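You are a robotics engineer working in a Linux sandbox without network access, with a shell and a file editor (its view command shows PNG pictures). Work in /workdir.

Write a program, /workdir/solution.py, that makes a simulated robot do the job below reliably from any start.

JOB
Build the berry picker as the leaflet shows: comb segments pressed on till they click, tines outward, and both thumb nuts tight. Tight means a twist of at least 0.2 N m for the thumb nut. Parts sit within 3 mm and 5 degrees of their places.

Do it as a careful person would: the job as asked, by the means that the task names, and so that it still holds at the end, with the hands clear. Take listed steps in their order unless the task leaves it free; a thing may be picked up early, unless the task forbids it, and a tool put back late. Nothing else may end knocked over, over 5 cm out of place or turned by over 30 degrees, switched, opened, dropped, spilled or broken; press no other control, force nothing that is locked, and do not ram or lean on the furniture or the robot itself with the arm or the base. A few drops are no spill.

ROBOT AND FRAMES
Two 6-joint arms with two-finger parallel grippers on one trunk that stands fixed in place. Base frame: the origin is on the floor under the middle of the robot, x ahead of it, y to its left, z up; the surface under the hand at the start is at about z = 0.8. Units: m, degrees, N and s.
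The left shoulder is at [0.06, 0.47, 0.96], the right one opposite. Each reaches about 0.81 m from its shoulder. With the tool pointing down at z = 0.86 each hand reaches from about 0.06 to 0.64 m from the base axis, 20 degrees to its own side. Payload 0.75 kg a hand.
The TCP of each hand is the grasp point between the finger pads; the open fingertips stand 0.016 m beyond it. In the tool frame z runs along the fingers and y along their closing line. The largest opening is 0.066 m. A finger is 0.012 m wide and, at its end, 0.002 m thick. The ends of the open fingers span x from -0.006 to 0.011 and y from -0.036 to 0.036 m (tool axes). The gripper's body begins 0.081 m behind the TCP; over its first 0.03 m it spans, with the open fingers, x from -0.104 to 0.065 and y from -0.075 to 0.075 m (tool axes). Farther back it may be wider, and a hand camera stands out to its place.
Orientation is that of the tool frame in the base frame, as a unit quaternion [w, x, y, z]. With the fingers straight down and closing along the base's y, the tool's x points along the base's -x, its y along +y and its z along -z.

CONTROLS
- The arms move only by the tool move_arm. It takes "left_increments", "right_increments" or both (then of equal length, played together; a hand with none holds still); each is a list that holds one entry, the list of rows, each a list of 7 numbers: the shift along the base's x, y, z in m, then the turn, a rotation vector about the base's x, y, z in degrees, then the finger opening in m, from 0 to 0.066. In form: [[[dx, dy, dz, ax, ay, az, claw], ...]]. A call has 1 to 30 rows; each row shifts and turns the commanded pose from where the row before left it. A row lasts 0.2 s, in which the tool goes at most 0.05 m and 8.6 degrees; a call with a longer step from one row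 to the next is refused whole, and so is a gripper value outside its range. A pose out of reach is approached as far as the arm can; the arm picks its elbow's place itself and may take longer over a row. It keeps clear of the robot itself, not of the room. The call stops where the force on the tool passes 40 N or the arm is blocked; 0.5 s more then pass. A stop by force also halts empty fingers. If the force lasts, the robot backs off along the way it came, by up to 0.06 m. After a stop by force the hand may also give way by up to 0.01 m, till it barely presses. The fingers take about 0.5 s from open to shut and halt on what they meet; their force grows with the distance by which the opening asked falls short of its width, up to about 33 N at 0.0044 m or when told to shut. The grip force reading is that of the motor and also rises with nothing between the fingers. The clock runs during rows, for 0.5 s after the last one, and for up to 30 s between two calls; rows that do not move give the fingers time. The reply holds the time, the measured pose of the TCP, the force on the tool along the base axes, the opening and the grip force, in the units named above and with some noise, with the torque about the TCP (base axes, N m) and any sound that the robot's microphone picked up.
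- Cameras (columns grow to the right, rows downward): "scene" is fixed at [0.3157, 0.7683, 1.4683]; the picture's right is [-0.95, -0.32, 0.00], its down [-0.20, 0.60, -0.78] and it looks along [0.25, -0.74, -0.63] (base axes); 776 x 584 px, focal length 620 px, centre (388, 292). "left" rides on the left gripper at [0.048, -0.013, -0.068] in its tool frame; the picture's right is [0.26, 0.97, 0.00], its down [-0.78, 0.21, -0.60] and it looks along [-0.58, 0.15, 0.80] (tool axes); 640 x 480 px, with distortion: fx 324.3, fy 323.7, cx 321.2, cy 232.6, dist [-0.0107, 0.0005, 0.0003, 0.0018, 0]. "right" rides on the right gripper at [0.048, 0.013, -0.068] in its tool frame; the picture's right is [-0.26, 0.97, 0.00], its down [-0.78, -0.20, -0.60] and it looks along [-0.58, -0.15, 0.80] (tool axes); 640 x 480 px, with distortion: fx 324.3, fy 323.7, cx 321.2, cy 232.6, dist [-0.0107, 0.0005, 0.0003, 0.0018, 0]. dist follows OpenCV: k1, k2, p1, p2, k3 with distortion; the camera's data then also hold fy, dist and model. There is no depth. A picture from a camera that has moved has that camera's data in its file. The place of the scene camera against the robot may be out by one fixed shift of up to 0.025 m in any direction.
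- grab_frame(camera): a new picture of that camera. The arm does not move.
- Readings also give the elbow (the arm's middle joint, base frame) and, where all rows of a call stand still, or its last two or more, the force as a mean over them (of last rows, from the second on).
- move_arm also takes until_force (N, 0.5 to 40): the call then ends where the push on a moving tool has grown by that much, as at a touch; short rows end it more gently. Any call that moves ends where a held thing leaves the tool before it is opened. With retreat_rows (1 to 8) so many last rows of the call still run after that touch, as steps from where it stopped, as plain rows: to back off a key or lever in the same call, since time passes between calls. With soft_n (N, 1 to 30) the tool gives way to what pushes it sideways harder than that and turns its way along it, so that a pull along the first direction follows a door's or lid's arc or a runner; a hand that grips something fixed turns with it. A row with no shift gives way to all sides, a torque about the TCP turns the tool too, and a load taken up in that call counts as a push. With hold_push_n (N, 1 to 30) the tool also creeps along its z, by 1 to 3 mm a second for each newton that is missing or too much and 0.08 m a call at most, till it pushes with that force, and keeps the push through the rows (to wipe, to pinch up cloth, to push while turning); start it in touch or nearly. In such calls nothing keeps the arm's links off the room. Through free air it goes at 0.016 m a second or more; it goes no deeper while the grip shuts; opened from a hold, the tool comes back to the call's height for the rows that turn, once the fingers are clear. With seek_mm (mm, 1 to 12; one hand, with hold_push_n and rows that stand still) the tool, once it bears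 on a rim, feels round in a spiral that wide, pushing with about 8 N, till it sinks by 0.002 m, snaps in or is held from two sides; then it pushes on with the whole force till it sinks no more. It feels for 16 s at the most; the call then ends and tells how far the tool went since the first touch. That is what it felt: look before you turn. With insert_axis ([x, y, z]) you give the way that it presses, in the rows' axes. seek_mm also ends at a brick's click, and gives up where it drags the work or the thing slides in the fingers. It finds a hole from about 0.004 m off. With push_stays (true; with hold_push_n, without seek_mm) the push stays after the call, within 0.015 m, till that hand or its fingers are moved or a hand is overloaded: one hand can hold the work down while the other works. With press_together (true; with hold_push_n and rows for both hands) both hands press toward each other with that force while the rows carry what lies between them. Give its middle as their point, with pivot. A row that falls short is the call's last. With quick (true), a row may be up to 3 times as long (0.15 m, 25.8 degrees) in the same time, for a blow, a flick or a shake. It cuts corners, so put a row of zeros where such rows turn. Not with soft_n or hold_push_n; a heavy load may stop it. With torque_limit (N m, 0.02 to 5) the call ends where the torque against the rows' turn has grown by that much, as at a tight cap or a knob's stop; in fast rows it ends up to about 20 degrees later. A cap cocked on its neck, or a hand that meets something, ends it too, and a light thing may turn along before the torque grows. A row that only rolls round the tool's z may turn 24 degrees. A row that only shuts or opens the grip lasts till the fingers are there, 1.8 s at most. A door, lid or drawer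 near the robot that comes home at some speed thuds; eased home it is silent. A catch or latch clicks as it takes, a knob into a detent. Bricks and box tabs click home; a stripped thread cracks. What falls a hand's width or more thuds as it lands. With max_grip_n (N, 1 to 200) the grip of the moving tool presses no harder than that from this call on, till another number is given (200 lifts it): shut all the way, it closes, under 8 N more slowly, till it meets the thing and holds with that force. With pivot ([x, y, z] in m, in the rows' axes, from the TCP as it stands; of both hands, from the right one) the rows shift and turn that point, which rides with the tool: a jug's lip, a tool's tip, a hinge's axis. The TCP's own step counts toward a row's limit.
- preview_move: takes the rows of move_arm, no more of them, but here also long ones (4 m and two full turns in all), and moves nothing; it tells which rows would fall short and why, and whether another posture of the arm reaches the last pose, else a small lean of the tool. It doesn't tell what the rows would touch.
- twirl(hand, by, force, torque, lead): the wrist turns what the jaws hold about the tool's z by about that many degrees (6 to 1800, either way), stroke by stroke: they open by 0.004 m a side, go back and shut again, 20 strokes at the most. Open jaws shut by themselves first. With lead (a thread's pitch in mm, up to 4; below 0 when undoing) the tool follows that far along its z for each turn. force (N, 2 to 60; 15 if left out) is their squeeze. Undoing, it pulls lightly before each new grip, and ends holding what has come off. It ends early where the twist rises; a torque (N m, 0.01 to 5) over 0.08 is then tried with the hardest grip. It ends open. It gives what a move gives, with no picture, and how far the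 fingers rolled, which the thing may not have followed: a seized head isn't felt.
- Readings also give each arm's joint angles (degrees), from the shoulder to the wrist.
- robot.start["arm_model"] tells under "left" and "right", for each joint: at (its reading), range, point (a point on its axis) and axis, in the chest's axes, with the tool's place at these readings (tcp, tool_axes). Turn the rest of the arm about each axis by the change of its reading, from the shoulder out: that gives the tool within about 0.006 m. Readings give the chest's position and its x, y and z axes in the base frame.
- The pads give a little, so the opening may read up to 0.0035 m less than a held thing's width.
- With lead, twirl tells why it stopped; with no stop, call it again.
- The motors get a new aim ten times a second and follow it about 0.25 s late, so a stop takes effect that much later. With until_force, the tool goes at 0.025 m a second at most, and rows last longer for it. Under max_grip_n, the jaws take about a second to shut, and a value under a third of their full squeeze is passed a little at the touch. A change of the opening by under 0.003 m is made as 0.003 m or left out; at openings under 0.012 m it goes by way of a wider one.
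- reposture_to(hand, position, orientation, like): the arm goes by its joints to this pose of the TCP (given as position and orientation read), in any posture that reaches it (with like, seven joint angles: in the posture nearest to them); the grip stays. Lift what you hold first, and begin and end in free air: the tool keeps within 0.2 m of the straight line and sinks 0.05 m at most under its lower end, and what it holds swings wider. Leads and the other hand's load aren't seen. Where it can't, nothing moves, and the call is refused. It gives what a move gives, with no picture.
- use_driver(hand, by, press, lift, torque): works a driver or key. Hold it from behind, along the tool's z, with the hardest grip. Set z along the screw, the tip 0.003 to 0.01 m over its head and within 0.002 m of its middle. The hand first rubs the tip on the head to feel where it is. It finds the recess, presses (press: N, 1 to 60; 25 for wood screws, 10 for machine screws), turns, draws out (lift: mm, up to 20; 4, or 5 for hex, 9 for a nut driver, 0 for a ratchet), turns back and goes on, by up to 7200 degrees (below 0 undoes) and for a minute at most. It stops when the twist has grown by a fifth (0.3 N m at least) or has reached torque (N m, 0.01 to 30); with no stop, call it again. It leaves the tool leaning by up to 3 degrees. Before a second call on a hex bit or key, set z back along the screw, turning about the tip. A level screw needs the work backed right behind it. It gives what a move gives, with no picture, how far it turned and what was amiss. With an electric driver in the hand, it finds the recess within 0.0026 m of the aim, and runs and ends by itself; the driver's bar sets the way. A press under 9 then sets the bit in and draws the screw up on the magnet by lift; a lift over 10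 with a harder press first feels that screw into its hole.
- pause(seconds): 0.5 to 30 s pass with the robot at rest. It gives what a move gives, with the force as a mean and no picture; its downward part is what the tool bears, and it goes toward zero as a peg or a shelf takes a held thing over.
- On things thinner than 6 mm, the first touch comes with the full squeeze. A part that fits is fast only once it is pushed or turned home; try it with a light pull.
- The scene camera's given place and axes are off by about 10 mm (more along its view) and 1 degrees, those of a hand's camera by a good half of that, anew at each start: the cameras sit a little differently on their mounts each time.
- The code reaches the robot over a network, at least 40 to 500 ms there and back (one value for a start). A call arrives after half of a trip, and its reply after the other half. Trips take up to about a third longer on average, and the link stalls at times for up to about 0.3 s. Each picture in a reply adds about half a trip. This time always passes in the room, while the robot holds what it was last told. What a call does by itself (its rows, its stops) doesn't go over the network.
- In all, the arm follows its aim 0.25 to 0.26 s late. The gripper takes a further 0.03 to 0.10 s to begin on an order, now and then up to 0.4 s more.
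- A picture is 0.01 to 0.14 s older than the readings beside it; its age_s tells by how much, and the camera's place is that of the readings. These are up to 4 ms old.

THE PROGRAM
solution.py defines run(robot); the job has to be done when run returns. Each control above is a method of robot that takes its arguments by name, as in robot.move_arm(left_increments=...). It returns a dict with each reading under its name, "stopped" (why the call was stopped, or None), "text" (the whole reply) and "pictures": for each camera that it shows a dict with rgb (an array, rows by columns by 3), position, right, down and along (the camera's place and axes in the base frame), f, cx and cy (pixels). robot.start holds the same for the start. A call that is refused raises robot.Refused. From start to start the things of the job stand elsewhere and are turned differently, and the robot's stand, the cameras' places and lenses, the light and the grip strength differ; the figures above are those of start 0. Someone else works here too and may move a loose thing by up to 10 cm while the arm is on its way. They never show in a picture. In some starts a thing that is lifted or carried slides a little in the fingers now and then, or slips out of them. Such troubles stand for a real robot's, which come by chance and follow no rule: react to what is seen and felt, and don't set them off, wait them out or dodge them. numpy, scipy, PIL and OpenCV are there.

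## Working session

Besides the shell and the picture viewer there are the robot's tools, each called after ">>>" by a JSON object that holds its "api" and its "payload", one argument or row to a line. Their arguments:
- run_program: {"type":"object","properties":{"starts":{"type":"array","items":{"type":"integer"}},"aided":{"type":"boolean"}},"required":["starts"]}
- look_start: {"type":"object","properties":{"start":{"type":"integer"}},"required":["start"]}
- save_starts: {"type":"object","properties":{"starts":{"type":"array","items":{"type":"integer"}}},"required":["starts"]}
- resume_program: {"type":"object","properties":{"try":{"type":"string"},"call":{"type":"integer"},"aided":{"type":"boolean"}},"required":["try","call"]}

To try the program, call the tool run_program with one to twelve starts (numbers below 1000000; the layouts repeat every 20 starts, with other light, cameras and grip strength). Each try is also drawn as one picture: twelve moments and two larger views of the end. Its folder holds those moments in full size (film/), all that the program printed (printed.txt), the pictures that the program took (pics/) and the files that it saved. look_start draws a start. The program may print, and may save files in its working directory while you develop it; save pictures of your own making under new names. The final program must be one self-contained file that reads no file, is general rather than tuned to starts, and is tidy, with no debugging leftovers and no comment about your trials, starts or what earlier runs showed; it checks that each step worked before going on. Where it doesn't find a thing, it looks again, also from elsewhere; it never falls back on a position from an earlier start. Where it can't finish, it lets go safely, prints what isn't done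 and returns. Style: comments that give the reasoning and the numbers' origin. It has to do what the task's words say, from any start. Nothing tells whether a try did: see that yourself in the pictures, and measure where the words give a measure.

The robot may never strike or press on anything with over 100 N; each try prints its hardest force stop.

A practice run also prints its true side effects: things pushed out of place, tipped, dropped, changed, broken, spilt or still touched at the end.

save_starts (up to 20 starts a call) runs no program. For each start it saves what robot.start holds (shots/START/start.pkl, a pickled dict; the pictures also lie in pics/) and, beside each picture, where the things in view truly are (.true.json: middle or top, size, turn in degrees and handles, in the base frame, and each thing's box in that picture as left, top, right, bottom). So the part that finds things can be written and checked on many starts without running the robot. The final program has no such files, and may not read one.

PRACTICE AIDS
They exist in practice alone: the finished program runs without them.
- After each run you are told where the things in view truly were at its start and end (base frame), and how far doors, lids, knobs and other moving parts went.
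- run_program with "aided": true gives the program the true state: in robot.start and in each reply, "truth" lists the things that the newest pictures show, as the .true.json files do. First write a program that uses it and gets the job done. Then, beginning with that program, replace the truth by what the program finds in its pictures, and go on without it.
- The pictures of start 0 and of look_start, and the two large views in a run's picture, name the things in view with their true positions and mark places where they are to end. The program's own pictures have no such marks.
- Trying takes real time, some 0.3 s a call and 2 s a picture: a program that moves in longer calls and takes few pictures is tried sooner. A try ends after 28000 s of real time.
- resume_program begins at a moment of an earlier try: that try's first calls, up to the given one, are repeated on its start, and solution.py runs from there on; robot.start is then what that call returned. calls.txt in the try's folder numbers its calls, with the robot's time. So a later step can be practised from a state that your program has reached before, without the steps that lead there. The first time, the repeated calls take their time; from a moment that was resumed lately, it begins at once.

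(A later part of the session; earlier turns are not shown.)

```bash
cd /workdir && cat src/d_arm.py && sed -n 1,140p src/e_plan.py
```

```text
# ---------------------------------------------------------------------------
# The arms. Joints are (waist, shoulder, elbow, forearm roll, wrist pitch, tool roll).
# Poses are kept in the work frame: that of the picker's floor where it was first seen.
# ---------------------------------------------------------------------------
UPPER = np.array([0.06, 0.0, 0.3])      # shoulder to elbow at rest, from arm_model
FOREARM, HAND = 0.3, 0.1998             # elbow to wrist, wrist to TCP
DOWN = np.diag([-1.0, 1.0, -1.0])       # the tool pointing down, its camera toward the robot
TIP = np.array([3.3, 0, 16]) * MM       # middle of the fingertips' edge in the tool frame
OPEN = 0.066
PITCH_MOST, ROLL_MOST = 124 * DEG, 173 * DEG    # the wrist's ranges end at 126 and 175 degrees
# A joint's aim has to lead it by the sag to carry the arm, and by the band on top of that to
# overcome its friction. Measured by stepping the arms to and fro, with the wrist 0.5 m out;
# the shoulder's figures grow with that distance, by the last two (per m).
SAG = np.array([0, -1.24, -0.52, 0, 0, 0]) * DEG
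BAND = np.array([0.35, 0.70, 0.43, 0.12, 0.14, 0.26]) * DEG
SAG_GROWTH, BAND_GROWTH = -3.2 * DEG, 1.4 * DEG
STIFFNESS = np.array([75, 150, 185, 38, 40, 25])    # N m for a radian of lead, from the same steps
# What is unknown about an arm before it has seen anything, as standard deviations after the
# manual's figures: six joint zeros, the camera's place on the hand, the robot's place.
ARM_DOUBT = np.r_[np.array([1, 1, 1, 2.5, 2.5, 4]) * DEG, [7 * MM] * 3, [0.6 * DEG] * 3,
                  np.array([15, 15, 8]) * MM, np.array([0.4, 0.4, 2]) * DEG]
# What these 18 numbers leave unexplained of a well-seen pose.
ARM_NOISE = spread(0.3, 0.1)


def finger_pieces(gap):
    """Corners (mm, tool frame) of the fingers' blades and of their thick roots."""
    blade = [(x, y, 16) for x in (-1.7, 8.3) for y in (0, 1.6)]
    neck = [(x, y, -25) for x in (-16.4, 16.4) for y in (4.1, 19.7)]
    root = [(x, y, z) for x in (-26, 26) for y in (4.1, 30) for z in (-43, -81)]
    return [(np.array(piece) + (0, gap / MM / 2, 0)) * (1, side, 1)
            for piece in (blade + neck, neck + root) for side in (-1, 1)]


def make_blades(gap):
    s = Shape()
    for piece in finger_pieces(gap)[:2]:
        s.lump(piece, BLACK, pitch=1.5)
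    return s.done()


@functools.lru_cache(None)
def make_hand(gap):
    """All that rides with the tool, as one hand's camera shows the other hand."""
    s = Shape()
    for piece in finger_pieces(gap):
        s.lump(piece, BLACK, pitch=4)
    s.box((-30, 27), (-75, 75), (-102, -81), BLACK, 8)       # the fingers' rail
    s.box((27, 64), (-25, 25), (-88, -60), BLACK, 8)         # the camera on its stalk
    s.box((-104, -30), (-23, 23), (-135, -97), BLACK, 8)     # the bracket opposite
    s.box((-32, 32), (-32, 32), (-230, -102), BLACK, 15)     # the wrist
    return s.done()


def glide(A, B, shift=10 * MM, turn=4 * DEG):
    """Poses on the straight way from A to B, in steps no longer than given."""
    way, swing = B[:3, 3] - A[:3, 3], rotvec(B @ inv(A))
    count = int(max(np.linalg.norm(way) / shift, np.linalg.norm(swing) / turn)) + 1
    return np.array([pose(A[:3, 3] + way * s, rot(swing * s) @ A[:3, :3])
                     for s in np.arange(1, count + 1) / count])


def joint_line(a, b):
    """Rows from a to b at about 0.2 m/s."""
    count = int(np.max(np.abs(b - a) / (np.array([4, 4, 5, 7, 7, 8]) * DEG))) + 1
    return list(np.linspace(a, b, count + 1)[1:])


class Trouble(Exception):
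    """A step that did not work."""


class Missing(Trouble):
    """Marks a part as lost, so that it is searched for before the next attempt."""

    def __init__(self, part, what='is not where it was'):
        super().__init__('the %s %s' % (NAMES.get(part.kind, part.kind), what))
        part.lost = True


class Arm:
    def __init__(self, robot, name):
        self.robot, self.name = robot, name
        self.sign = -1 if name == 'left' else 1
        start = robot.start
        self.shoulder = np.add(start['chest position'], start['arm_model'][name]['point'][1])
        self.base = np.eye(4)
        self.errors, self.doubt, self.sightings = np.zeros(18), np.diag(ARM_DOUBT ** 2), []
        self.grip, self.load, self.carry = OPEN, None, None
        self.pressed = self.clicked = False     # whether the load has met the picker, and clicked
        self.hold = self.taken = None       # the load's pose in the tool frame: now, and when it was taken
        self.park = self.solve(pose((0.22, -self.sign * 0.33, 1.12), DOWN))     # high, by its own shoulder
        self.take_readings(start)
        self.mount = inv(self.chain(self.q)) @ Picture(start['pictures'][name]).told
        # The joints' aims, the way each last moved (-1, 0, 1), and the lead that was found missing.
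        self.aim, self.way, self.bias = self.q, np.zeros(6), np.zeros(6)
        self.shunned = []       # postures in which the present step has gone wrong

    # ----- kinematics -----
    def chain(self, q, joints=False):
        """The tool's pose for joint angles q as the motors reckon it (and elbow and wrist)."""
        upper = rot(Z * self.sign * q[0]) @ rot(Y * q[1])
        fore = upper @ rot(Y * q[2])
        wrist = fore @ rot(Z * self.sign * q[3]) @ rot(Y * q[4])
        elbow_at = self.shoulder + upper @ UPPER
        wrist_at = elbow_at + fore[:, 2] * FOREARM
        T = pose(wrist_at + wrist[:, 2] * HAND, wrist @ rot(Z * self.sign * q[5]))
        return (T, elbow_at, wrist_at) if joints else T

    def solve(self, T):
        """The inverse of chain, elbow up; T may be a stack of poses."""
        w = T[..., :3, 3] - HAND * T[..., :3, 2] - self.shoulder
        upper, crank = np.linalg.norm(UPPER), np.arctan2(UPPER[0], UPPER[2])
        heading = np.arctan2(w[..., 1], w[..., 0])
        bend = np.arccos(np.clip(((w ** 2).sum(-1) - upper ** 2 - FOREARM ** 2) / (2 * upper * FOREARM), -1, 1))
        lift = (np.arctan2(np.hypot(w[..., 0], w[..., 1]), w[..., 2])
                - np.arctan2(FOREARM * np.sin(bend), upper + FOREARM * np.cos(bend)))
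        fore = Rotation.from_euler('ZY', np.stack([heading, lift + bend], -1).reshape(-1, 2)).as_matrix()
        M = np.swapaxes(fore, 1, 2).reshape(T[..., :3, :3].shape) @ T[..., :3, :3]
        return np.stack([self.sign * heading, lift - crank, bend + crank,
                         self.sign * np.arctan2(M[..., 1, 2], M[..., 0, 2]),
                         np.arccos(np.clip(M[..., 2, 2], -1, 1)),
                         self.sign * np.arctan2(M[..., 2, 1], -M[..., 2, 0])], -1)

    def footing(self, errors=None):
        """The robot's base frame in the work frame."""
        return nudge(np.eye(4), (self.errors if errors is None else errors)[12:]) @ self.base

    def tool_at(self, q, errors=None):
        """Where the tool truly is when the motors read q."""
        errors = self.errors if errors is None else errors
        return self.footing(errors) @ self.chain(q + errors[:6])

    def lens(self, errors=None):
        """Where the camera truly is in the tool frame."""
        return nudge(self.mount, (self.errors if errors is None else errors)[6:12])

    def joints_for(self, T):
        return self.solve(inv(self.footing()) @ T) - self.errors[:6]

    @property
    def tool(self):
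        return self.tool_at(self.q)

    # ----- learning the arm's errors from pictures -----
    def expect(self, q, T, errors=None):
        """A pose in the camera's axes: of the work frame at joint angles q, else of the tool."""
        camera = self.lens(errors) if q is None else self.tool_at(q, errors) @ self.lens(errors)
        return inv(camera) @ T

    def slopes(self, q, T):
        here = self.expect(q, T)
        return np.array([between(here, self.expect(q, T, self.errors + step)) for step in np.eye(18) * 1e-5]).T / 1e-5

    def doubt_of(self, q, T):
        J = self.slopes(q, T)
        return J @ self.doubt @ J.T + ARM_NOISE

    def learn(self, q, T, found):
        """Takes in that a thing at the known pose T was found thus in a picture."""
        damp = np.linalg.inv(np.eye(6) + found.info @ ARM_NOISE)
        self.sightings.append((q, T, found.T, damp @ found.info, damp @ found.pull))
        for _ in range(3):
            info = np.diag(ARM_DOUBT ** -2.0)
            pull = -info @ self.errors
            for q, T, seen, weight, lean in self.sightings:
                J = self.slopes(q, T)
                info += J.T @ weight @ J
                pull += J.T @ (lean - weight @ between(seen, self.expect(q, T)))
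            self.doubt = np.linalg.inv(info)
            self.errors = self.errors + self.doubt @ pull

    # ----- moving -----
    def aim_for(self, q, way):
        farther = np.hypot(*(self.chain(q, joints=True)[2] - self.shoulder)[:2]) - 0.5
        aim = q + SAG + way * BAND + self.bias
        aim[1] += farther * (SAG_GROWTH + way[1] * BAND_GROWTH)
        aim[4] = min(aim[4], PITCH_MOST)
        return aim

    def take_readings(self, reply):
        w, x, y, z = reply[self.name + '_orientation']
        self.q = self.solve(pose(reply[self.name + '_position'], Rotation.from_quat([x, y, z, w]).as_matrix()))
        self.gap = reply[self.name + '_finger_gap']
        self.reply = self.listen(reply)

    def listen(self, reply):
        sounds = reply.get('text', '').partition('heard')[2]
        self.clicked |= 'snap' in sounds or 'click' in sounds
        return reply

    def check_load(self):
        """Even the thinnest part, the gate, keeps the fingers 3 mm apart."""
        if self.load and self.gap < 1.2 * MM:
            part, self.load, self.grip = self.load, None, 0.02
            part.T = self.tool @ self.hold
            raise Missing(part, 'has slipped out of the fingers')

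    def anchor(self, q):
        """Goes to q by absolute pose, after which the commanded pose is known exactly."""
        T = self.chain(q)
        x, y, z, w = Rotation.from_matrix(T[:3, :3]).as_quat()
        try:
            self.take_readings(self.robot.reposture_to(
                hand=self.name, position=T[:3, 3].tolist(), orientation=[w, x, y, z],
                like=np.insert(q / DEG, 2, 0).tolist()))
            self.aim = np.array(q)
            if self.reply['stopped']: say('ANCHOR STOPPED', brief(self.reply))
        except self.robot.Refused as e:
            say('ANCHOR REFUSED', e)
            self.play([q] * 2)
        self.way = np.zeros(6)
        self.check_load()

    def play(self, aims):
        """Sends joint aims as rows; tells whether all of them were played."""
        rows, last = [], self.chain(self.aim)
        for T in map(self.chain, aims):
            for step in glide(last, T, 49 * MM, 8.5 * DEG):
                rows.append([*(step[:3, 3] - last[:3, 3]), *rotvec(step @ inv(last)) / DEG, self.grip])
                last = step
        rows = np.round(rows, 6).tolist()
        for i in range(0, len(rows), 30):
            try:
                self.take_readings(self.robot.move_arm(**{self.name + '_increments': [rows[i:i + 30]]}))
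                cut_short = self.reply['stopped'] or any('out of reach' in key for key in self.reply)
                if cut_short: say('STOPPED', brief(self.reply), self.reply[self.name + '_wrist_force'])
            except self.robot.Refused as e:
                say('REFUSED', e)
                cut_short = True
            if cut_short:
                self.aim = self.q
                return False
        self.aim = np.array(aims[-1])
        return True

    def send(self, aims):
        """Like play. A stop leaves the commanded pose unknown, so the arm is anchored where it is."""
        played = self.play(aims)
        if not played:
            self.anchor(self.aim_for(self.q, np.zeros(6)))
        self.check_load()
        return played

    def jacobian(self, q, point=(0, 0, 0)):
        """How a point of the tool shifts and the tool turns, in the work frame, with each joint."""
        here = self.tool_at(q)
        near = [self.tool_at(q + step) for step in np.eye(6) * 1e-5]
        return np.array([np.r_[apply(T, point) - apply(here, point), rotvec(T @ inv(here))] for T in near]).T / 1e-5

    def aims_along(self, path):
        last, aims = self.q, []
        for q in path:
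            moves = np.abs(q - last) > 0.05 * DEG
            self.way = np.where(moves, np.sign(q - last), self.way)
            last = np.where(moves, q, last)
            aims.append(self.aim_for(last, self.way))
        return aims

    def follow(self, path, rest=1):
        """Takes the joints along a path, each aim leading by the joint's band."""
        aims = self.aims_along(path)
        return self.send(aims + aims[-1:] * rest)

    def line(self, T, shift=15 * MM, turn=6 * DEG, rest=1):
        return self.follow(self.joints_for(glide(self.tool, T, shift, turn)), rest)

    def ramp(self, T, point, drift=(0, 0), roll=0.03 * DEG):
        """The way down to T, as a function that gives the tool's pose at a height above it.

        A joint at rest may be anywhere within its band, but one that slides trails its aim by a
        known amount. So the tool also tilts a little as it comes down, about a point of its own,
        just enough to keep the waist and the elbow sliding (by roll and 0.06 degrees a mm).
        drift is a sideways offset for each unit of height, to pass a neighbour."""
        J, up = self.jacobian(self.joints_for(T), point), np.r_[drift, 1]
        plain = np.linalg.solve(J, np.r_[up, 0, 0, 0])
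        rates = plain[0] + np.copysign(roll / MM, plain[0]), min(plain[2], -0.06 * DEG / MM)
        tilt = J[3:] @ np.linalg.solve(np.vstack([J[[0, 1, 2, 5]], np.eye(6)[[0, 2]]]), np.r_[up, 0, rates])
        pivot = apply(T, point)

        def at(height):
            turn = rot(tilt * max(height, 0))
            return pose(pivot - turn @ pivot + (up if height > 0 else Z) * height, turn) @ T
        return at

    def sliding(self, ramp):
        return np.sign(self.joints_for(ramp(1 * MM)) - self.joints_for(ramp(3 * MM)))

    def poise(self, ramp, height):
        """Goes to a height on a ramp. Rows add up small errors, so it ends by absolute pose."""
        top = ramp(height)
        if np.linalg.norm(top[:3, 3] - self.tool[:3, 3]) > 4 * MM:
            self.line(top, shift=8 * MM, rest=0)
        self.anchor(self.aim_for(self.joints_for(top), -self.sliding(ramp)))

    def step_down(self, ramp, height):
        """A step of about a centimetre down a ramp. Made in one go, it repeats to 0.3 mm;
        in slow rows the joints would stick and slip."""
        self.anchor(self.aim_for(self.joints_for(ramp(height)), self.sliding(ramp)))
        self.way = self.sliding(ramp)

    def ease_down(self, ramp, top, bottom):
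        """Down a ramp at 15 mm/s, to set a part on what will bear it."""
        self.way = self.sliding(ramp)
        aims = [self.aim_for(self.joints_for(ramp(h)), self.way)
                for h in np.linspace(top, bottom, int(abs(top - bottom) / (3 * MM)) + 2)]
        return self.send(aims + aims[-1:] * 2)

    def adapt(self, T, gain=0.7):
        """After a free slide to T. Some of the miss is chance, so not all of it is made good."""
        if abs(self.tool[2, 3] - T[2, 3]) < 6 * MM:
            self.bias = np.clip(self.bias + gain * (self.joints_for(T) - self.q), -1.5 * DEG, 1.5 * DEG)

    def lead_for(self, q, force, point):
        """What the aims need to press straight down. A command that merely lay lower would push
        sideways as well, so each joint gets the lead for its share of the load."""
        return self.jacobian(q, point)[:3].T @ (-Z * force) / STIFFNESS

    def push(self, force, point):
        """Presses down from where the tool is."""
        lead = self.lead_for(self.q, force, point)
        self.way = np.where(np.abs(lead) > 0.2 * BAND, np.sign(lead), 0)
        return self.send(np.linspace(self.aim, self.aim_for(self.q, self.way) + lead, 4)[[1, 2, 3, 3, 3]])

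    def bear_along(self, path, force, point):
        """Like follow, but pressing down all the way."""
        return self.send([aim + self.lead_for(q, force, point) for q, aim in zip(path, self.aims_along(path))])

    def relax(self):
        self.way = np.zeros(6)
        return self.send(np.linspace(self.aim, self.aim_for(self.q, self.way), 3)[[1, 2, 2]])

    # ----- seeing -----
    def photo(self):
        picture = Picture(self.listen(self.robot.grab_frame(camera=self.name))['pictures'][self.name])
        picture.q, picture.gap = self.solve(picture.told @ inv(self.mount)), self.gap
        picture.arm, picture.camera = self, self.tool_at(picture.q) @ self.lens()
        self.mask_fingers(picture)
        return picture

    def mask_fingers(self, picture, margin=3):
        mask = np.zeros(picture.free.shape, np.uint8)
        for piece in finger_pieces(picture.gap):
            # Points all over the piece, as some of its corners lie behind the lens.
            share = np.linspace(0, 1, 9)[:, None, None, None]
            points = apply(inv(self.lens()), (piece * share + piece[:, None] * (1 - share)).reshape(-1, 3) * MM)
            points = points[points[:, 2] > 6 * MM]
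            pixels = points[:, :2] / points[:, 2:] * picture.f + picture.centre
            cv2.fillConvexPoly(mask, cv2.convexHull(np.round(pixels).astype(np.int32)), 1)
        picture.free = cv2.dilate(mask, np.ones((2 * margin + 1,) * 2, np.uint8)) == 0


# ---------------------------------------------------------------------------
# Planning: which hand takes a part how, and which way it goes.
# ---------------------------------------------------------------------------
class Part:
    def __init__(self, kind, T):
        self.kind, self.shape, self.T = kind, SHAPES[kind], T
        self.seat = None        # its pose on the floor, once it is built in
        self.lost = False       # whether it has to be searched for
        self.turns = 0.0        # how far a nut has been screwed on
        self.fast = False       # whether a comb has clicked, a nut is tight, or the gate hangs true


# Places to pinch, in mm: the closing axis, the width there, a point midway between the pads,
# how far the fingertips reach past that point, and a price for being off the part's middle.
# The tips stay above a comb's tines and above the bar's underside, where the combs will be.
PINCHES = dict(
    comb=[(X, 22, (0, 0, 12.5), 5, 0), (Y, 17, (0, 0, 9), 5, 0.3)],
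    bar=[(X, 19.6, (0, y, 25), 4, (y / 40) ** 2) for y in (-40, -20, 0, 20, 40)],
    side=[(Y, 13, (x, 0, z), 10, ((x - 5) / 45) ** 2) for x, z in ((-45, 43), (-12, 51), (0, 51), (28, 51))],
    back=[(X, 12, (0, y, 51), 10, (y / 35) ** 2) for y in (-30, -15, 0, 15, 30)],
    gate=[(X, 7.8, (0, y, 48), 12, (y / 35) ** 2) for y in (-30, -15, 0, 15, 30)],
    lid=[(Y, 22, (x, 0, 41.5), 10, (x / 25) ** 2) for x in (-20, 0, 20)],
    nut=[(X, 26, (0, 0, 10), 6, 0)])
# More of them, for parts that have fallen over.
LOW_PINCHES = dict(
    comb=[(Z, 18, (0, 0, 9), 8, 0)],
    bar=[(X, 19.6, (0, 0, 22), 4, 1), (Z, 9, (0, 0, 23.5), 7, 0)],
    side=[(Z, WALL, (x, 0, 31), 4, ((x - 5) / 20) ** 2) for x in (-10, 3, 25)] + [(Y, 13, (5, 0, 14), 10, 2)],
    back=[(Z, WALL, (0, y, 31), 4, (y / 20) ** 2) for y in (-18, 0, 18)],
    gate=[(Z, 51.9, (0, y, 26), -1, (y / 20) ** 2) for y in (-20, 0, 20)],
    nut=[(X, 26, (0, 0, 10), 4, 2)])
# A comb whose head lies in a nook is fetched out by its tines; held thus, it cannot be pressed on.
MAKESHIFT = 10
LAST_PINCHES = dict(comb=[(Y, 12, (x, 0, 4), 2, MAKESHIFT - x / 30) for x in (-30, -50, -70)])
ELBOW_LEAST = 29 * DEG      # any straighter, and the elbow no longer follows its aim
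TILT_MOST = 50 * DEG        # any more, and the camera or the bracket meets the board
STOPOVER_RISE = 0.03
TRAVEL_HEIGHT = 0.08        # over all that may lie about unseen; the racks' walls end at 68 mm


class Grasp:
    """A way to hold a part: the tool's pose in the part's frame."""

    def __init__(self, axis, width, point, depth, price, lean):
        along = rot(axis * lean * DEG) @ (X if axis[2] else -Z)
        turn = np.c_[np.cross(axis, along), axis, along]
        depth -= 4 * abs(np.sin(lean * DEG))   # the tips' edge is 10 mm long, so its corner dips in a lean
        self.T = pose(np.array(point) * MM + along * depth * MM - turn @ TIP, turn)
        self.point, self.width, self.price, self.lean = np.array(point) * MM, width * MM, price, lean
        self.opening = min(round(self.width + 14 * MM, 3), OPEN)


@functools.lru_cache(None)
def grasps_of(kind):
    """All grasps in which the hand does not run into the part itself."""
    pinches = PINCHES[kind] + LOW_PINCHES.get(kind, []) + LAST_PINCHES.get(kind, [])
    grasps = [Grasp(side * axis, *figures, lean) for axis, *figures in pinches
              for side in (-1, 1) for lean in (*range(-45, 46, 5), *range(60, 301, 15))]
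    return [g for g in grasps if clearance(make_hand(g.opening), g.T, SHAPES[kind], np.eye(4)) > 1 * MM]


def strain(arm, tools, tilt_most=TILT_MOST):
    """How ill a stack of tool poses suits an arm; inf if it cannot take them."""
    q = arm.joints_for(tools)
    tilt = np.arccos(np.clip(-tools[..., 2, 2], -1, 1))
    low = np.array([-100 * DEG, -60 * DEG, ELBOW_LEAST, -100 * DEG, 15 * DEG, -168 * DEG])
    high = np.array([100, 66, 145, 100, 121, 168]) * DEG
    cost = (tilt / (22 * DEG)) ** 2 + (np.maximum(50 * DEG - q[..., 2], 0) / (14 * DEG)) ** 2
    cost = cost + (np.maximum(q[..., 2] - 130 * DEG, 0) / (4 * DEG)) ** 2     # folded, the hand nears the trunk
    for posture in arm.shunned:
        cost = cost + 2.5 * np.exp(-(((q - posture) / (30 * DEG)) ** 2).sum(-1))
    return np.where(((q > low) & (q < high)).all(-1) & (tilt < tilt_most), cost, np.inf)


def room(shape, T, parts):
    return min([clearance(shape, T, part.shape, part.T) for part in parts] + [20 * MM])


def arm_room(arm, q, gap, parts):
    """The least room round the hand and the forearm at joint angles q."""
    tool, elbow, wrist = arm.chain(q + arm.errors[:6], joints=True)
    footing = arm.footing()
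    forearm = apply(footing, np.linspace(elbow, wrist, 8))
    tall = [p.shape.distance(apply(inv(p.T), forearm), 0.1) - 35 * MM for p in parts if p.kind == 'surroundings']
    return min([room(make_hand(gap), footing @ tool, parts), *tall])


class Station:
    """A pose in which a part is picked up or put down, and the poses on its way down to it.
    A seat on the picker comes with a way of its own."""

    def __init__(self, kind, T, parts, way=None):
        self.kind, self.T, self.parts = kind, T, parts
        self.barred = np.array([bool(way) and g.price > MAKESHIFT for g in grasps_of(kind)])
        way = way or [shifted(T, Z * STOPOVER_RISE)]
        self.way = np.array([*way, *glide(way[-1], shifted(T, Z * 10 * MM), 30 * MM)])
        self.known = {}

    def strains(self, arm):
        """For each grasp and each twin pose of the part."""
        holds = twins(self.kind)[None] @ np.array([g.T for g in grasps_of(self.kind)])[:, None]
        strains = np.max([strain(arm, T @ holds) for T in (self.T, *self.way[:-1:2])], axis=0)
        return np.where(self.barred[:, None], np.inf, strains)

    def best(self, arm, grasp, strains):
        """The least cost of a grasp here, tight places counted in, and the part's twin pose for it."""
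        if (arm, grasp) not in self.known:
            best = np.inf, None
            for i in np.argsort(strains):
                if strains[i] >= best[0]:
                    break
                twin = twins(self.kind)[i]
                cost = strains[i] + self.tightness(arm, grasp.opening, twin @ grasp.T)
                if cost < best[0]:
                    best = cost, self.T @ twin
            self.known[arm, grasp] = best
        return self.known[arm, grasp]

    def tightness(self, arm, opening, hold):
        # The fingertips come near the board and the neighbours by design; the rest of the hand
        # is judged on the way down as well, where it wants more room.
        low = arm_room(arm, arm.joints_for(self.T @ hold), opening, self.parts)
        if low < 0.3 * MM:
            return np.inf
        high = min(arm_room(arm, q, opening, self.parts) for q in arm.joints_for(self.way @ hold))
        return np.inf if high < 2.5 * MM else 0.3 * soft(low, 3 * MM, 0) + 2 * soft(high, 9 * MM, 2 * MM)


class Anywhere:
    """Stands in for a station of which only the way that the part lies is known."""

    def __init__(self, kind, quarters):
        self.kind, self.rests = kind, [rest for rest in rests_of(kind) if rest.quarters == quarters]

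    def strains(self, arm):
        ups = np.vstack([(rest.T @ twins(self.kind))[:, 2, :3] for rest in self.rests])
        return np.where(np.array([-g.T[:3, 2] for g in grasps_of(self.kind)]) @ ups.T > np.cos(TILT_MOST), 0, np.inf)

    def best(self, arm, grasp, strains):
```

```bash
cd /workdir && cat src/h_act.py; ls keep keep/045_start3006; cat keep/045_start3006/printed.txt; ls runs | tail -30
```

```text
# ---------------------------------------------------------------------------
# Handling: picking, putting down, building in and tightening.
# ---------------------------------------------------------------------------
RAMP, HOVER = 17 * MM, 5 * MM       # above an entry: where the slide down begins, and its last halt
# A nut slides onto its rod till it is 6 mm above the plate; the thread is M6.
NUT_TRAVEL, NUT_PITCH = 6 * MM, 1 * MM
NUT_LIFT = 1.5 * MM                 # keeps the leaning fingertips off the plate
NUT_PUSH = 3                        # N, so that the thread catches and the floor stays put
# N m: a twist that stands out from the joints' friction, the 0.2 asked for with a margin for
# that friction, and about the most that the pads pass on before they slip.
SEATING_TWIST, TIGHT_TWIST, FULL_TWIST = 0.14, 0.26, 0.32


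class Handler(Bench):
    def squeeze(self, arm, opening):
        arm.grip = min(round(opening, 3), OPEN)
        arm.send([arm.aim] * 2)

    def has_hold(self, arm, grasp):
        """The pads give, so the opening reads up to 3.5 mm less than the part's width."""
        return -4 * MM < arm.gap - grasp.width < 2 * MM

    def take_hold(self, part, carry):
        """Looks at a part from two heights, comes down on it and shuts the fingers."""
        arm, grasp = carry.arm, carry.grasp
        tool = carry.start @ grasp.T
        in_part = inv(part.T) @ tool
        arm.grip = OPEN
        self.go(arm, raised(arm, arm.joints_for(tool), tool[2, 3] + 55 * MM))
        self.sight_loose(arm, arm.photo(), part, 4.0)
        arm.grip = grasp.opening
        arm.line(arm.ramp(part.T @ in_part, TIP)(20 * MM), shift=10 * MM, rest=2)
        tool = self.sight_loose(arm, arm.photo(), part, 1.5) @ in_part
        # Tines and a lying gate are only 4 to 5 mm high, so the tips feel for the board. Both are
        # to reach it, although the gate slopes by some 3 degrees on its axle.
        feels = grasp.price > MAKESHIFT or (part.kind == 'gate' and rest_of(part).quarters)
        if feels and abs(tool[2, 1]) < 5 * DEG:
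            level = rot(np.cross(Z, tool[:3, 1]) * tool[2, 1]) @ tool[:3, :3]
            tool = pose(apply(tool, TIP) - level @ TIP - Z * 1.5 * MM, level)
        ramp = arm.ramp(tool, TIP)
        arm.poise(ramp, 20 * MM)
        arm.step_down(ramp, 8 * MM)
        say('   hover', between(ramp(8 * MM), arm.tool) / SC)
        arm.adapt(ramp(8 * MM))
        arm.step_down(ramp, 0)
        say('   at part', between(ramp(0), arm.tool) / SC)
        if arm.tool[2, 3] - tool[2, 3] > 4 * MM:
            raise Missing(part, 'is not met by the fingers as it should be')
        if feels:
            arm.push(2.5, TIP)
        self.squeeze(arm, 0.0)
        say('   gap', arm.gap, grasp.width)
        if not self.has_hold(arm, grasp):
            self.squeeze(arm, max(grasp.opening, arm.gap + 8 * MM))
            raise Missing(part, 'is not between the fingers')
        # The pads have drawn the part into their middle and turned it square to them.
        pads = pose(apply(inv(grasp.T), grasp.point))
        slid = between(pads, inv(arm.tool) @ tool @ pads) * (1, 0, 1, 0, 1, 0)
        arm.load, arm.carry, arm.pressed = part, carry, False
        arm.hold = arm.taken = nudge(pads, slid) @ inv(grasp.T @ pads)

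    def lift(self, arm, rise):
        """Straight up, as far as the arm reaches; a held part that is on the picker comes clear of its pegs."""
        if arm.load and room(arm.load.shape, arm.tool @ arm.hold, [self.floor, *self.built()]) < 10 * MM:
            clear = (SEATS[arm.load.kind][0][2] + WAYS_IN[arm.load.kind][0][1]) * MM
            rise = max(rise, clear - apply(arm.tool @ arm.hold, arm.load.shape.hull)[:, 2].min())
        while rise > 0 and arm.joints_for(shifted(arm.tool, Z * rise))[2] < ELBOW_LEAST - 8 * DEG:
            rise -= 3 * MM
        if rise > 0:
            arm.line(shifted(arm.tool, Z * rise), shift=6 * MM, rest=2)

    def pick(self, part, carry):
        say('carry', part.kind, carry.arm.name, round(carry.cost, 1), 'lean', carry.grasp.lean, carry.start[:3, 3], carry.end[:3, 3])
        self.take_hold(part, carry)
        self.lift(carry.arm, STOPOVER_RISE)
        self.sight_load(carry.arm, carry.arm.photo())

    def let_go(self, arm):
        self.squeeze(arm, arm.gap + 11 * MM)
        arm.line(shifted(arm.tool, Z * 40 * MM), shift=8 * MM)

    def drag(self, arm, way):
        """Slides what the fingers grip over the board, bearing on it lightly.
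        Returns the shift and turn that the hand has made."""
        before = arm.tool
        arm.line(shifted(before, way - Z * 3 * MM), shift=6 * MM, rest=2)
        arm.relax()
        say('   DRAG', way / MM, (arm.tool[:3, 3] - before[:3, 3]) / MM)
        return flat(*arm.tool[:2, 3], 0, yaw_of(arm.tool @ inv(before))) @ flat(*-before[:2, 3], 0)

    def touch(self, arm, tool, corner):
        """Sets the shut fingertips down on something."""
        self.squeeze(arm, 0.0)
        ramp = arm.ramp(tool, corner)
        arm.poise(ramp, RAMP)
        arm.ease_down(ramp, RAMP, -2 * MM)

    def push_out(self, part):
        """A part that no hand can grip where it lies is pushed into the open by the fingertips."""
        way, (arm, tool, corner) = plan_pushing(self.arms, part, self.board, self.besides(part), self.chance)
        say('DRAW OUT', part.kind, arm.name, apply(tool, corner) / MM, way / MM)
        arm.grip = 0.02
        self.go(arm, arm.joints_for(shifted(tool, Z * STOPOVER_RISE)))
        self.touch(arm, tool, corner)
        arm.push(2.5, corner)
        arm.bear_along(arm.joints_for(glide(arm.tool, shifted(arm.tool, way), 5 * MM)), 2.5, corner)
        say('   PUSHED TO', apply(arm.tool, corner) / MM, arm.reply[arm.name + '_wrist_force'])
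        arm.relax()
        arm.line(shifted(arm.tool, -tool[:3, 2] * 15 * MM), shift=5 * MM)
        self.lift(arm, 30 * MM)
        self.find_again(part)

    def check_reach(self, arm, tool):
        """A part that has turned in the fingers may call for a pose that the plan did not foresee."""
        q = arm.joints_for(tool)
        too_near = arm_room(arm, q, round(arm.gap, 3), self.besides()) < -3 * MM
        if too_near or q[2] < ELBOW_LEAST - 6 * DEG or q[4] > PITCH_MOST or abs(q[5]) > ROLL_MOST:
            raise Trouble('the %s sits too crooked in the fingers' % arm.load.kind)

    def put_down(self, arm, T, anyhow=False):
        """Sets the held part down at T. With anyhow it lets go also where the part is borne too
        early, and leaves it to be examined."""
        part = arm.load
        self.check_reach(arm, T @ inv(arm.hold))
        self.go(arm, arm.joints_for(shifted(T @ inv(arm.hold), Z * STOPOVER_RISE)))
        self.sight_load(arm, arm.photo())
        tool = T @ inv(arm.hold)
        self.check_reach(arm, tool)
        ramp = arm.ramp(tool, TIP)
        arm.poise(ramp, RAMP)
        arm.ease_down(ramp, RAMP, -3 * MM)
        say('   put down', between(tool, arm.tool) / SC)
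        if arm.tool[2, 3] - tool[2, 3] > 6 * MM and not anyhow:
            raise Trouble('the %s meets something before it is down' % part.kind)
        arm.relax()
        reached = arm.tool @ arm.hold
        part.T = pose(np.r_[reached[:2, 3], T[2, 3]], rot(Z * yaw_of(reached @ inv(T))) @ T[:3, :3])
        part.lost, arm.load = anyhow, None
        self.let_go(arm)

    def set_aside(self, arm):
        """Puts the held part on whatever free spot suits the way it sits in the fingers."""
        for rest in rests_of(arm.load.kind):
            spots, prices = free_spots(rest, self.board.T, self.besides() + self.spaces())
            spots = (spots[:, None] @ twins(arm.load.kind)[:None if rest.quarters else 1]).reshape(-1, 4, 4)
            tools = spots @ inv(arm.hold)
            costs = (strain(arm, tools, 85 * DEG) + 5 * np.repeat(prices, len(spots) // max(len(prices), 1))
                     + 3 * np.linalg.norm(tools[:, :3, 3] - arm.tool[:3, 3], axis=1) + self.chance.random(len(spots)))
            for i in np.argsort(costs)[:min(np.isfinite(costs).sum(), 500)]:
                if arm_room(arm, arm.joints_for(tools[i]), round(arm.gap + 12 * MM, 3), self.besides()) > 0:
                    return self.put_down(arm, spots[i], anyhow=True)
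        raise Trouble('there is no place to put the %s down' % arm.load.kind)

    def gauge(self, arm, seat, sure=False):
        """Looks at the held part and the floor in one picture, so that the arm's errors drop out.
        Returns the tool's pose that brings the part to its seat. Down among its like a part may not
        stand out, so it has to be seen only if sure is set."""
        picture = arm.photo()
        if not self.sight_load(arm, picture) and sure:
            raise Trouble('the %s is not to be seen in the fingers' % arm.load.kind)
        return self.sight_floor(arm, picture) @ seat @ inv(arm.hold)

    def holds_fast(self, arm):
        """Tries a comb with a light pull. One that is on its studs takes the floor along, and is set down again."""
        low = arm.tool
        arm.relax()
        arm.line(shifted(low, Z * 18 * MM), shift=6 * MM, rest=2)
        picture, shape, A = arm.photo(), self.assembly(), adjoint(arm.carry.seat)
        stays, follows = (self.sight(arm, picture, shape, T, doubt, [self.floor, *self.built()]).score for T, doubt in (
            (self.floor.T, lying_doubt(self.floor.T, 3, 1.5)),
            (arm.tool @ inv(low) @ self.floor.T, A @ spread(2, (1.5, 5, 1.5)) @ A.T)))
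        say('   TUG stays %.2f follows %.2f' % (stays, follows))
        if follows > max(stays, FAIR_FIT):
            arm.line(low, shift=4 * MM, rest=2)
            return True
        return False

    def press_for_click(self, arm, point):
        """Presses ever harder, as a push fit takes up to 25 N; tells whether it has clicked."""
        for force in range(12, 29, 4):
            if arm.clicked or not arm.push(force, point):
                break
            say('   push', force, apply(arm.tool, point) / MM, arm.reply[arm.name + '_wrist_force'], brief(arm.reply))
        return arm.clicked

    def press_on_top(self, comb):
        """For a comb that is on its studs but has not clicked: fingers that hold it by its ends may
        catch on its neighbour, so the shut fingers press on its top."""
        short = 5 * MM      # where a comb stops before it clicks
        top = apply(comb.T, Z * (comb.shape.high[2] + short))
        touch = plan_touch(self.arms, [top], self.besides(comb))
        if not touch:
            raise Trouble('no finger gets at the top of the comb')
        arm, tool, corner = touch
        on_floor, arm.grip, arm.clicked = inv(self.floor.T) @ tool, OPEN, False
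        self.go(arm, arm.joints_for(shifted(tool, Z * STOPOVER_RISE)))
        tool = self.sight_floor(arm, arm.photo()) @ on_floor
        self.touch(arm, tool, corner)
        comb.fast = self.press_for_click(arm, corner) or apply(arm.tool - tool, corner)[2] < 1.5 * MM - short
        say('   ON TOP', arm.name, comb.fast, apply(arm.tool - tool, corner) / MM)
        arm.relax()
        self.lift(arm, 40 * MM)
        if not comb.fast:
            raise Trouble('the comb does not click')

    def press_home(self, arm, seat, seated):
        """Takes a part that is threaded on all the way down; tells whether it has got there."""
        kind, point = arm.load.kind, apply(arm.hold, arm.carry.grasp.point)
        if kind == 'comb':
            if not (self.press_for_click(arm, point) or self.holds_fast(arm)):
                raise Trouble('the comb has missed its studs')
            return True
        above = arm.tool[2, 3] - seated[2, 3]
        if kind != 'nut':
            arm.ease_down(arm.ramp(shifted(seated, Z * above), TIP), 0, -above - 4 * MM)
        say('   seat', (arm.tool[:3, 3] - seated[:3, 3]) / MM, arm.reply[arm.name + '_wrist_force'], brief(arm.reply))
        if kind != 'gate':
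            arm.push(5, point)
        off = apply(arm.tool - self.gauge(arm, seat), point)
        say('   SEATED', kind, off / MM)
        return off[2] < 3.5 * MM + NUT_TRAVEL * (kind == 'nut')

    def thread(self, arm, seat, seated, stage):
        """Brings the held part's holes over their pegs and a few mm down onto them, at its last
        stage all the way. seated is the tool's pose for the seat; its latest figure is returned."""
        kind = arm.load.kind
        entry, points = (np.array(figures) * MM for figures in ENTRIES[kind][stage])
        # Combs stand 1 mm apart, so each comes down aslant from its free side.
        neighbours = [p.seat[:2, 3] for p in self.built() if p.kind == kind == 'comb']
        drift = self.floor.T[:2, :2] @ unit(seat[:2, 3] - np.mean(neighbours, 0)) / 4 if neighbours else (0, 0)

        def ramp():
            middle = apply(arm.hold, points.mean(0))
            return arm.ramp(shifted(seated, Z * entry + offset), middle, drift, 0 if stage else 0.03 * DEG)

        def miss(height):
            return apply(arm.tool @ arm.hold, points) - apply(ramp()(height) @ arm.hold, points)

        # A comb that has missed is soon askew in the fingers, and is better taken anew.
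        for attempt in range(3 if kind == 'comb' else 6):
            # After two misses the aim spirals outward; the pegs' tips guide a hole from 1.5 mm off.
            offset = rot(Z * 2.4 * attempt) @ X * 0.7 * MM * np.sqrt(max(attempt - 1, 0))
            for loop in range(4):
                self.check_reach(arm, seated)
                arm.poise(ramp(), RAMP)
                arm.step_down(ramp(), HOVER)
                arm.adapt(ramp()(HOVER))
                say('   hover', miss(HOVER).mean(0) / MM, rotvec(arm.tool @ inv(ramp()(HOVER))) / DEG)
                if loop and miss(HOVER)[:, 2].mean() > 8 * MM:
                    raise Trouble('the %s is held up on its way in' % kind)
                seated = self.gauge(arm, seat)
                off = miss(HOVER)
                say('   miss', (off / MM).round(1).tolist())
                if np.linalg.norm(off[:, :2], axis=1).max() < 1.3 * MM and -2.5 * MM < off[:, 2].min() < 8 * MM:
                    break
            arm.step_down(ramp(), 0)
            arm.ease_down(ramp(), 0, -6 * MM)
            arm.pressed = True
            for force in (6, 9) if kind == 'comb' else (3,):     # a comb's holes are a close fit
                if miss(0)[:, 2].mean() > -3.5 * MM:
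                    arm.push(force, apply(arm.hold, points.mean(0)))
            say('   ENTRY', kind, attempt, 'loops', loop + 1, 'sunk', (-miss(0) / MM).round(1).tolist(), arm.reply[arm.name + '_wrist_force'], brief(arm.reply))
            # On the pegs' tips a part sinks by about 1 mm; once it is on them, by 4 mm or more.
            *aside, height = miss(0).mean(0)
            is_on = height < -2.5 * MM
            if kind == 'comb':
                is_on = arm.clicked or (is_on and np.hypot(*aside) < 2.5 * MM) or self.holds_fast(arm)
            elif is_on:
                # The hand also sinks when the part turns in the fingers, which only a picture tells.
                seated = self.gauge(arm, seat)
                say('   CHECK', (-miss(0) / MM).round(1).tolist())
                is_on = miss(0)[:, 2].max() < -1.8 * MM and miss(0)[:, 2].mean() < -3 * MM
            if is_on and (stage + 1 < len(ENTRIES[kind]) or self.press_home(arm, seat, seated)):
                return seated
        raise Trouble('the %s does not go on' % kind)

    def build_in(self, arm, place):
        """Brings the held part to its place on the floor and presses it home."""
        kind, seat = arm.load.kind, arm.carry.seat
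        twin, arm.clicked = inv(place) @ seat, False
        self.check_reach(arm, self.floor.T @ seat @ inv(arm.hold))
        self.go(arm, arm.joints_for(way_in(kind, self.floor.T @ place, twin @ inv(arm.hold))[0]))
        seated = self.gauge(arm, seat, sure=True)
        if len(WAYS_IN[kind]) > 1:
            self.check_reach(arm, seated)
            way = way_in(kind, seated @ arm.hold @ inv(twin), twin @ inv(arm.hold))
            arm.anchor(arm.aim_for(arm.joints_for(way[0]), np.zeros(6)))
            for T in way:
                arm.line(T, shift=6 * MM, turn=4 * DEG, rest=2)
                say('   way in', between(T, arm.tool) / SC, arm.reply[arm.name + '_wrist_force'])
        for stage in range(len(ENTRIES[kind])):
            seated = self.thread(arm, seat, seated, stage)
        if kind != 'gate':
            arm.relax()

    def inspect(self, arm, part):
        """Checks that a part which the hand has let go of sits within 3 mm and 5 degrees of its seat."""
        # From between the fingers the gate is seen edge on, so it is looked at from the front.
        picture = part.kind == 'gate' and self.look_aslant(arm, 0.16, 45, 62, apply(part.T, Z * 0.04)) or arm.photo()
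        guess = arm.expect(picture.q, self.sight_floor(arm, picture) @ part.seat)
        if part.kind == 'comb':     # its click tells
            return
        others = self.in_the_way(arm, picture, part.shape, guess, [part])
        play = spread((0.7, 2.0 if part.kind == 'gate' else 0.7, 0.7), 0.7)
        home, off = (fit(picture, part.shape, guess, doubt, others) for doubt in (play, spread((1.5, 1.5, 5), 3)))
        way = between(guess, off.T)
        say('   INSPECT', part.kind, '%.2f %.2f n%d' % (home.score, off.score, home.count), between(guess, home.T) / SC, way / SC)
        far = np.linalg.norm(apply(off.T - guess, part.shape.middle)) > 3 * MM or np.linalg.norm(way[3:]) > 5 * DEG
        if max(home.score, off.score) < FAIR_FIT or (far and off.score > home.score + 0.2):
            part.seat, part.T = None, nudge(part.T, way)
            raise Missing(part, 'does not sit in its place')

    def tighten(self, nut):
        """Runs a nut down its rod in long strokes, then pulls it tight in a short one."""
        seat = pose(np.r_[nut.seat[:2, 3], SEATS['nut'][0][2] * MM])
        plan = plan_strokes(self.arms, self.floor.T @ shifted(seat, Z * NUT_LIFT), self.besides(nut))
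        if plan is None:
            raise Trouble('no hand can turn the nut')
        arm, grasp, first, last = plan
        say('strokes', arm.name, grasp.lean, first / DEG, last / DEG)
        point, floor, began = apply(inv(grasp.T), grasp.point), self.floor.T, self.floor.T
        short = (first + last) / 2 + np.linspace(17.5, -17.5, 8) * DEG
        angle = short[0]

        def path(end, rise=0.0):
            """Joint angles for a swing from the present angle. The hand follows the nut only half
            of its way down, so that it ends well clear of the plate."""
            nonlocal angle
            height = NUT_LIFT + (nut.seat[2, 3] - seat[2, 3]) / 2 + rise
            angles, angle = np.linspace(angle, end, int(abs(end - angle) / (7.5 * DEG)) + 2)[1:], end
            return arm.joints_for(np.array([floor @ seat @ flat(0, 0, height, a) @ grasp.T for a in angles]))

        def turn_to(end, push):
            """Returns the twist about the rod. It is taken from the moment about the tool's own
            axis, as the last joint has the least friction."""
            qs = path(end)
            if not arm.bear_along(qs, push, point):
                raise Trouble('the hand was stopped at the nut')
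            axis = arm.chain(arm.q)[:3, 2]
            say('      turn %.0f tool %.2f up %.2f' % (end / DEG, arm.reply[arm.name + '_moment'] @ axis / axis[2], arm.reply[arm.name + '_moment'][2]), arm.gap, arm.reply[arm.name + '_wrist_force'], between(arm.tool_at(qs[-1]), arm.tool) / SC)
            return arm.reply[arm.name + '_moment'] @ axis / axis[2]

        def stroke(angles, enough):
            """Grips, turns through the angles till the twist is enough, and lets go. Returns the twist."""
            nonlocal floor
            arm.follow(path(angles[0], 1 * MM), rest=0)
            arm.anchor(arm.aims_along(path(angle))[0])
            floor = self.sight_floor(arm, arm.photo())
            nut_report(self, arm)
            if abs(between(began, floor)[5]) > 8 * DEG:
                raise Missing(self.floor, 'has turned with the nut')
            arm.grip = 0.0
            arm.follow(path(angle), rest=0)
            if not self.has_hold(arm, grasp):
                raise Trouble('the fingers missed the nut')
            peak = 0.0
            for end in angles[1:]:
                nut.turns += (angle - end) / (2 * np.pi)
                peak = max(peak, turn_to(end, NUT_PUSH) - idle)
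                if peak > enough:
                    break
            say('   STROKE total %.2f peak %.2f' % (nut.turns, peak), arm.reply[arm.name + '_gripper_force'], brief(arm.reply))
            nut.seat = shifted(seat, Z * max(NUT_TRAVEL - nut.turns * NUT_PITCH, 0))
            arm.relax()
            self.squeeze(arm, NUT_OPENING)
            return peak

        arm.grip = NUT_OPENING
        self.go(arm, path(angle, 35 * MM)[0])
        floor = self.sight_floor(arm, arm.photo())
        arm.line(arm.tool_at(path(angle, 4 * MM)[0]), shift=8 * MM, rest=0)
        arm.anchor(arm.aims_along(path(angle))[0])
        idle = np.mean([turn_to(end, 0) for end in short[1:7]][1:])     # what the open hand reads
        twist, pulls = 0.0, 0
        while nut.turns < 9 and pulls < 5:
            if twist > SEATING_TWIST:
                twist = stroke(short, FULL_TWIST)
                pulls += twist > SEATING_TWIST
                if twist > TIGHT_TWIST:
                    nut.fast = True
                    print('The thumb nut is tight, at about %.2f N m.' % twist)
                    nut_report(self, arm)
                    self.lift(arm, 40 * MM)
                    return self.sight_floor(arm, arm.photo())    # the last pull may have turned the picker
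            else:
                # For the last two turns the twist is read every 20 degrees.
                pieces = 1 if nut.turns < 4 else round((first - last) / (20 * DEG))
                twist = stroke(np.linspace(first, last, pieces + 1), SEATING_TWIST)
        raise Trouble('the nut does not get tight')

    def gate_offset(self, gate):
        """How far the gate hangs off the middle, as seen from the front, under the handle plate.
        In the shade there a middling fit counts too, once a second look agrees with it."""
        target = apply(gate.T, Z * 30 * MM)
        arm, eye, offsets = self.arm_for(target), self.floor.T[:3, :3] @ (-0.13, 0, 0.1), []
        for _ in range(4):
            picture = self.look(arm, target, eye + self.chance.uniform(-0.01, 0.01, 3))
            if not picture:
                continue
            guess = arm.expect(picture.q, self.sight_floor(arm, picture) @ gate.seat)
            found = fit(picture, SHAPES['flap'], guess, spread((1.2, 2, 0.1), (0.2, 1, 0.3)))
            note('GATE', found, between(guess, found.T))
            report(self)
            depth, offset = between(guess, found.T)[:2]
            if found.score > FAIR_FIT and abs(depth) < 4.5 * MM and abs(offset) < 6 * MM:
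                if found.score > GOOD_FIT + 0.1 or any(abs(offset - other) < 0.6 * MM for other in offsets):
                    return offset
                offsets.append(offset)
        raise Trouble('the gate is not to be made out')

    def push_axle(self, gate, y):
        """Pushes an end of the gate's axle inward with a corner of the shut fingertips, till that is at y."""
        side = np.sign(y)
        turn, corner = rot(-X * side * 45 * DEG) @ rot(-Z * side * 90 * DEG) @ DOWN, TIP - X * 5 * MM
        home = pose(apply(gate.seat, Z * 48.5 * MM + Y * y) - turn @ corner, turn)
        arm = min(self.arms, key=lambda arm: strain(arm, self.floor.T @ home))
        beside, arm.grip = shifted(home, Y * side * 12 * MM), OPEN
        self.go(arm, arm.joints_for(self.floor.T @ shifted(beside, (Y * side * 20 + Z * 40) * MM)))
        floor = self.sight_floor(arm, arm.photo())
        self.squeeze(arm, 0.0)
        ramp = arm.ramp(floor @ beside, corner)
        arm.poise(ramp, RAMP)
        arm.step_down(ramp, 0)
        say('   BESIDE', arm.name, apply(inv(floor) @ arm.tool, corner) / MM)
        arm.line(floor @ home, shift=3 * MM, rest=2)
        say('   FLUSH', apply(inv(floor) @ arm.tool, corner) / MM, arm.reply[arm.name + '_wrist_force'])
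        arm.line(floor @ beside, shift=5 * MM)
        self.lift(arm, 50 * MM)

    def settle_gate(self, gate):
        """While the nuts are turned, the gate starts to swing and creeps along its axle, where it has
        over 3 mm of play either way. A push to just past the middle puts an end to both."""
        reach = 67.2 * MM       # the leaning tips meet a centred axle at about 68 mm
        offset = self.gate_offset(gate)
        for _ in range(5):
            self.push_axle(gate, np.copysign(reach, offset))
            before, offset = offset, self.gate_offset(gate)
            centred = abs(offset) < 1.8 * MM
            if centred and abs(offset - before) > 0.4 * MM:
                gate.fast = True
                return print('The gate hangs %.1f mm off the middle.' % abs(offset / MM))
            too_far = not centred and offset * before < 0
            reach += 0.5 * MM if too_far else -0.5 * MM
        raise Trouble('the gate hangs off the middle')
keep:
045_start3006

keep/045_start3006:
calls.txt
film
film.png
pics
printed.txt
solution.py
Giving up: the left arm was stopped on its way
Not done: 6 x comb segment not built in; 1 x clamp bar not built in; 2 x side not built in; 1 x back not built in; 1 x gate not built in; 1 x handle plate not built in; 2 x thumb nut not built in
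043_start190
043_start191
043_start193
043_start196
043_start197
043_start199
044_start200
044_start201
044_start202
044_start203
044_start204
044_start205
044_start208
044_start210
044_start212
044_start215
044_start217
044_start219
045_start3000
045_start3001
045_start3002
045_start3003
045_start3004
045_start3005
045_start3006
045_start3007
045_start3008
045_start3009
045_start3010
045_start3011
```

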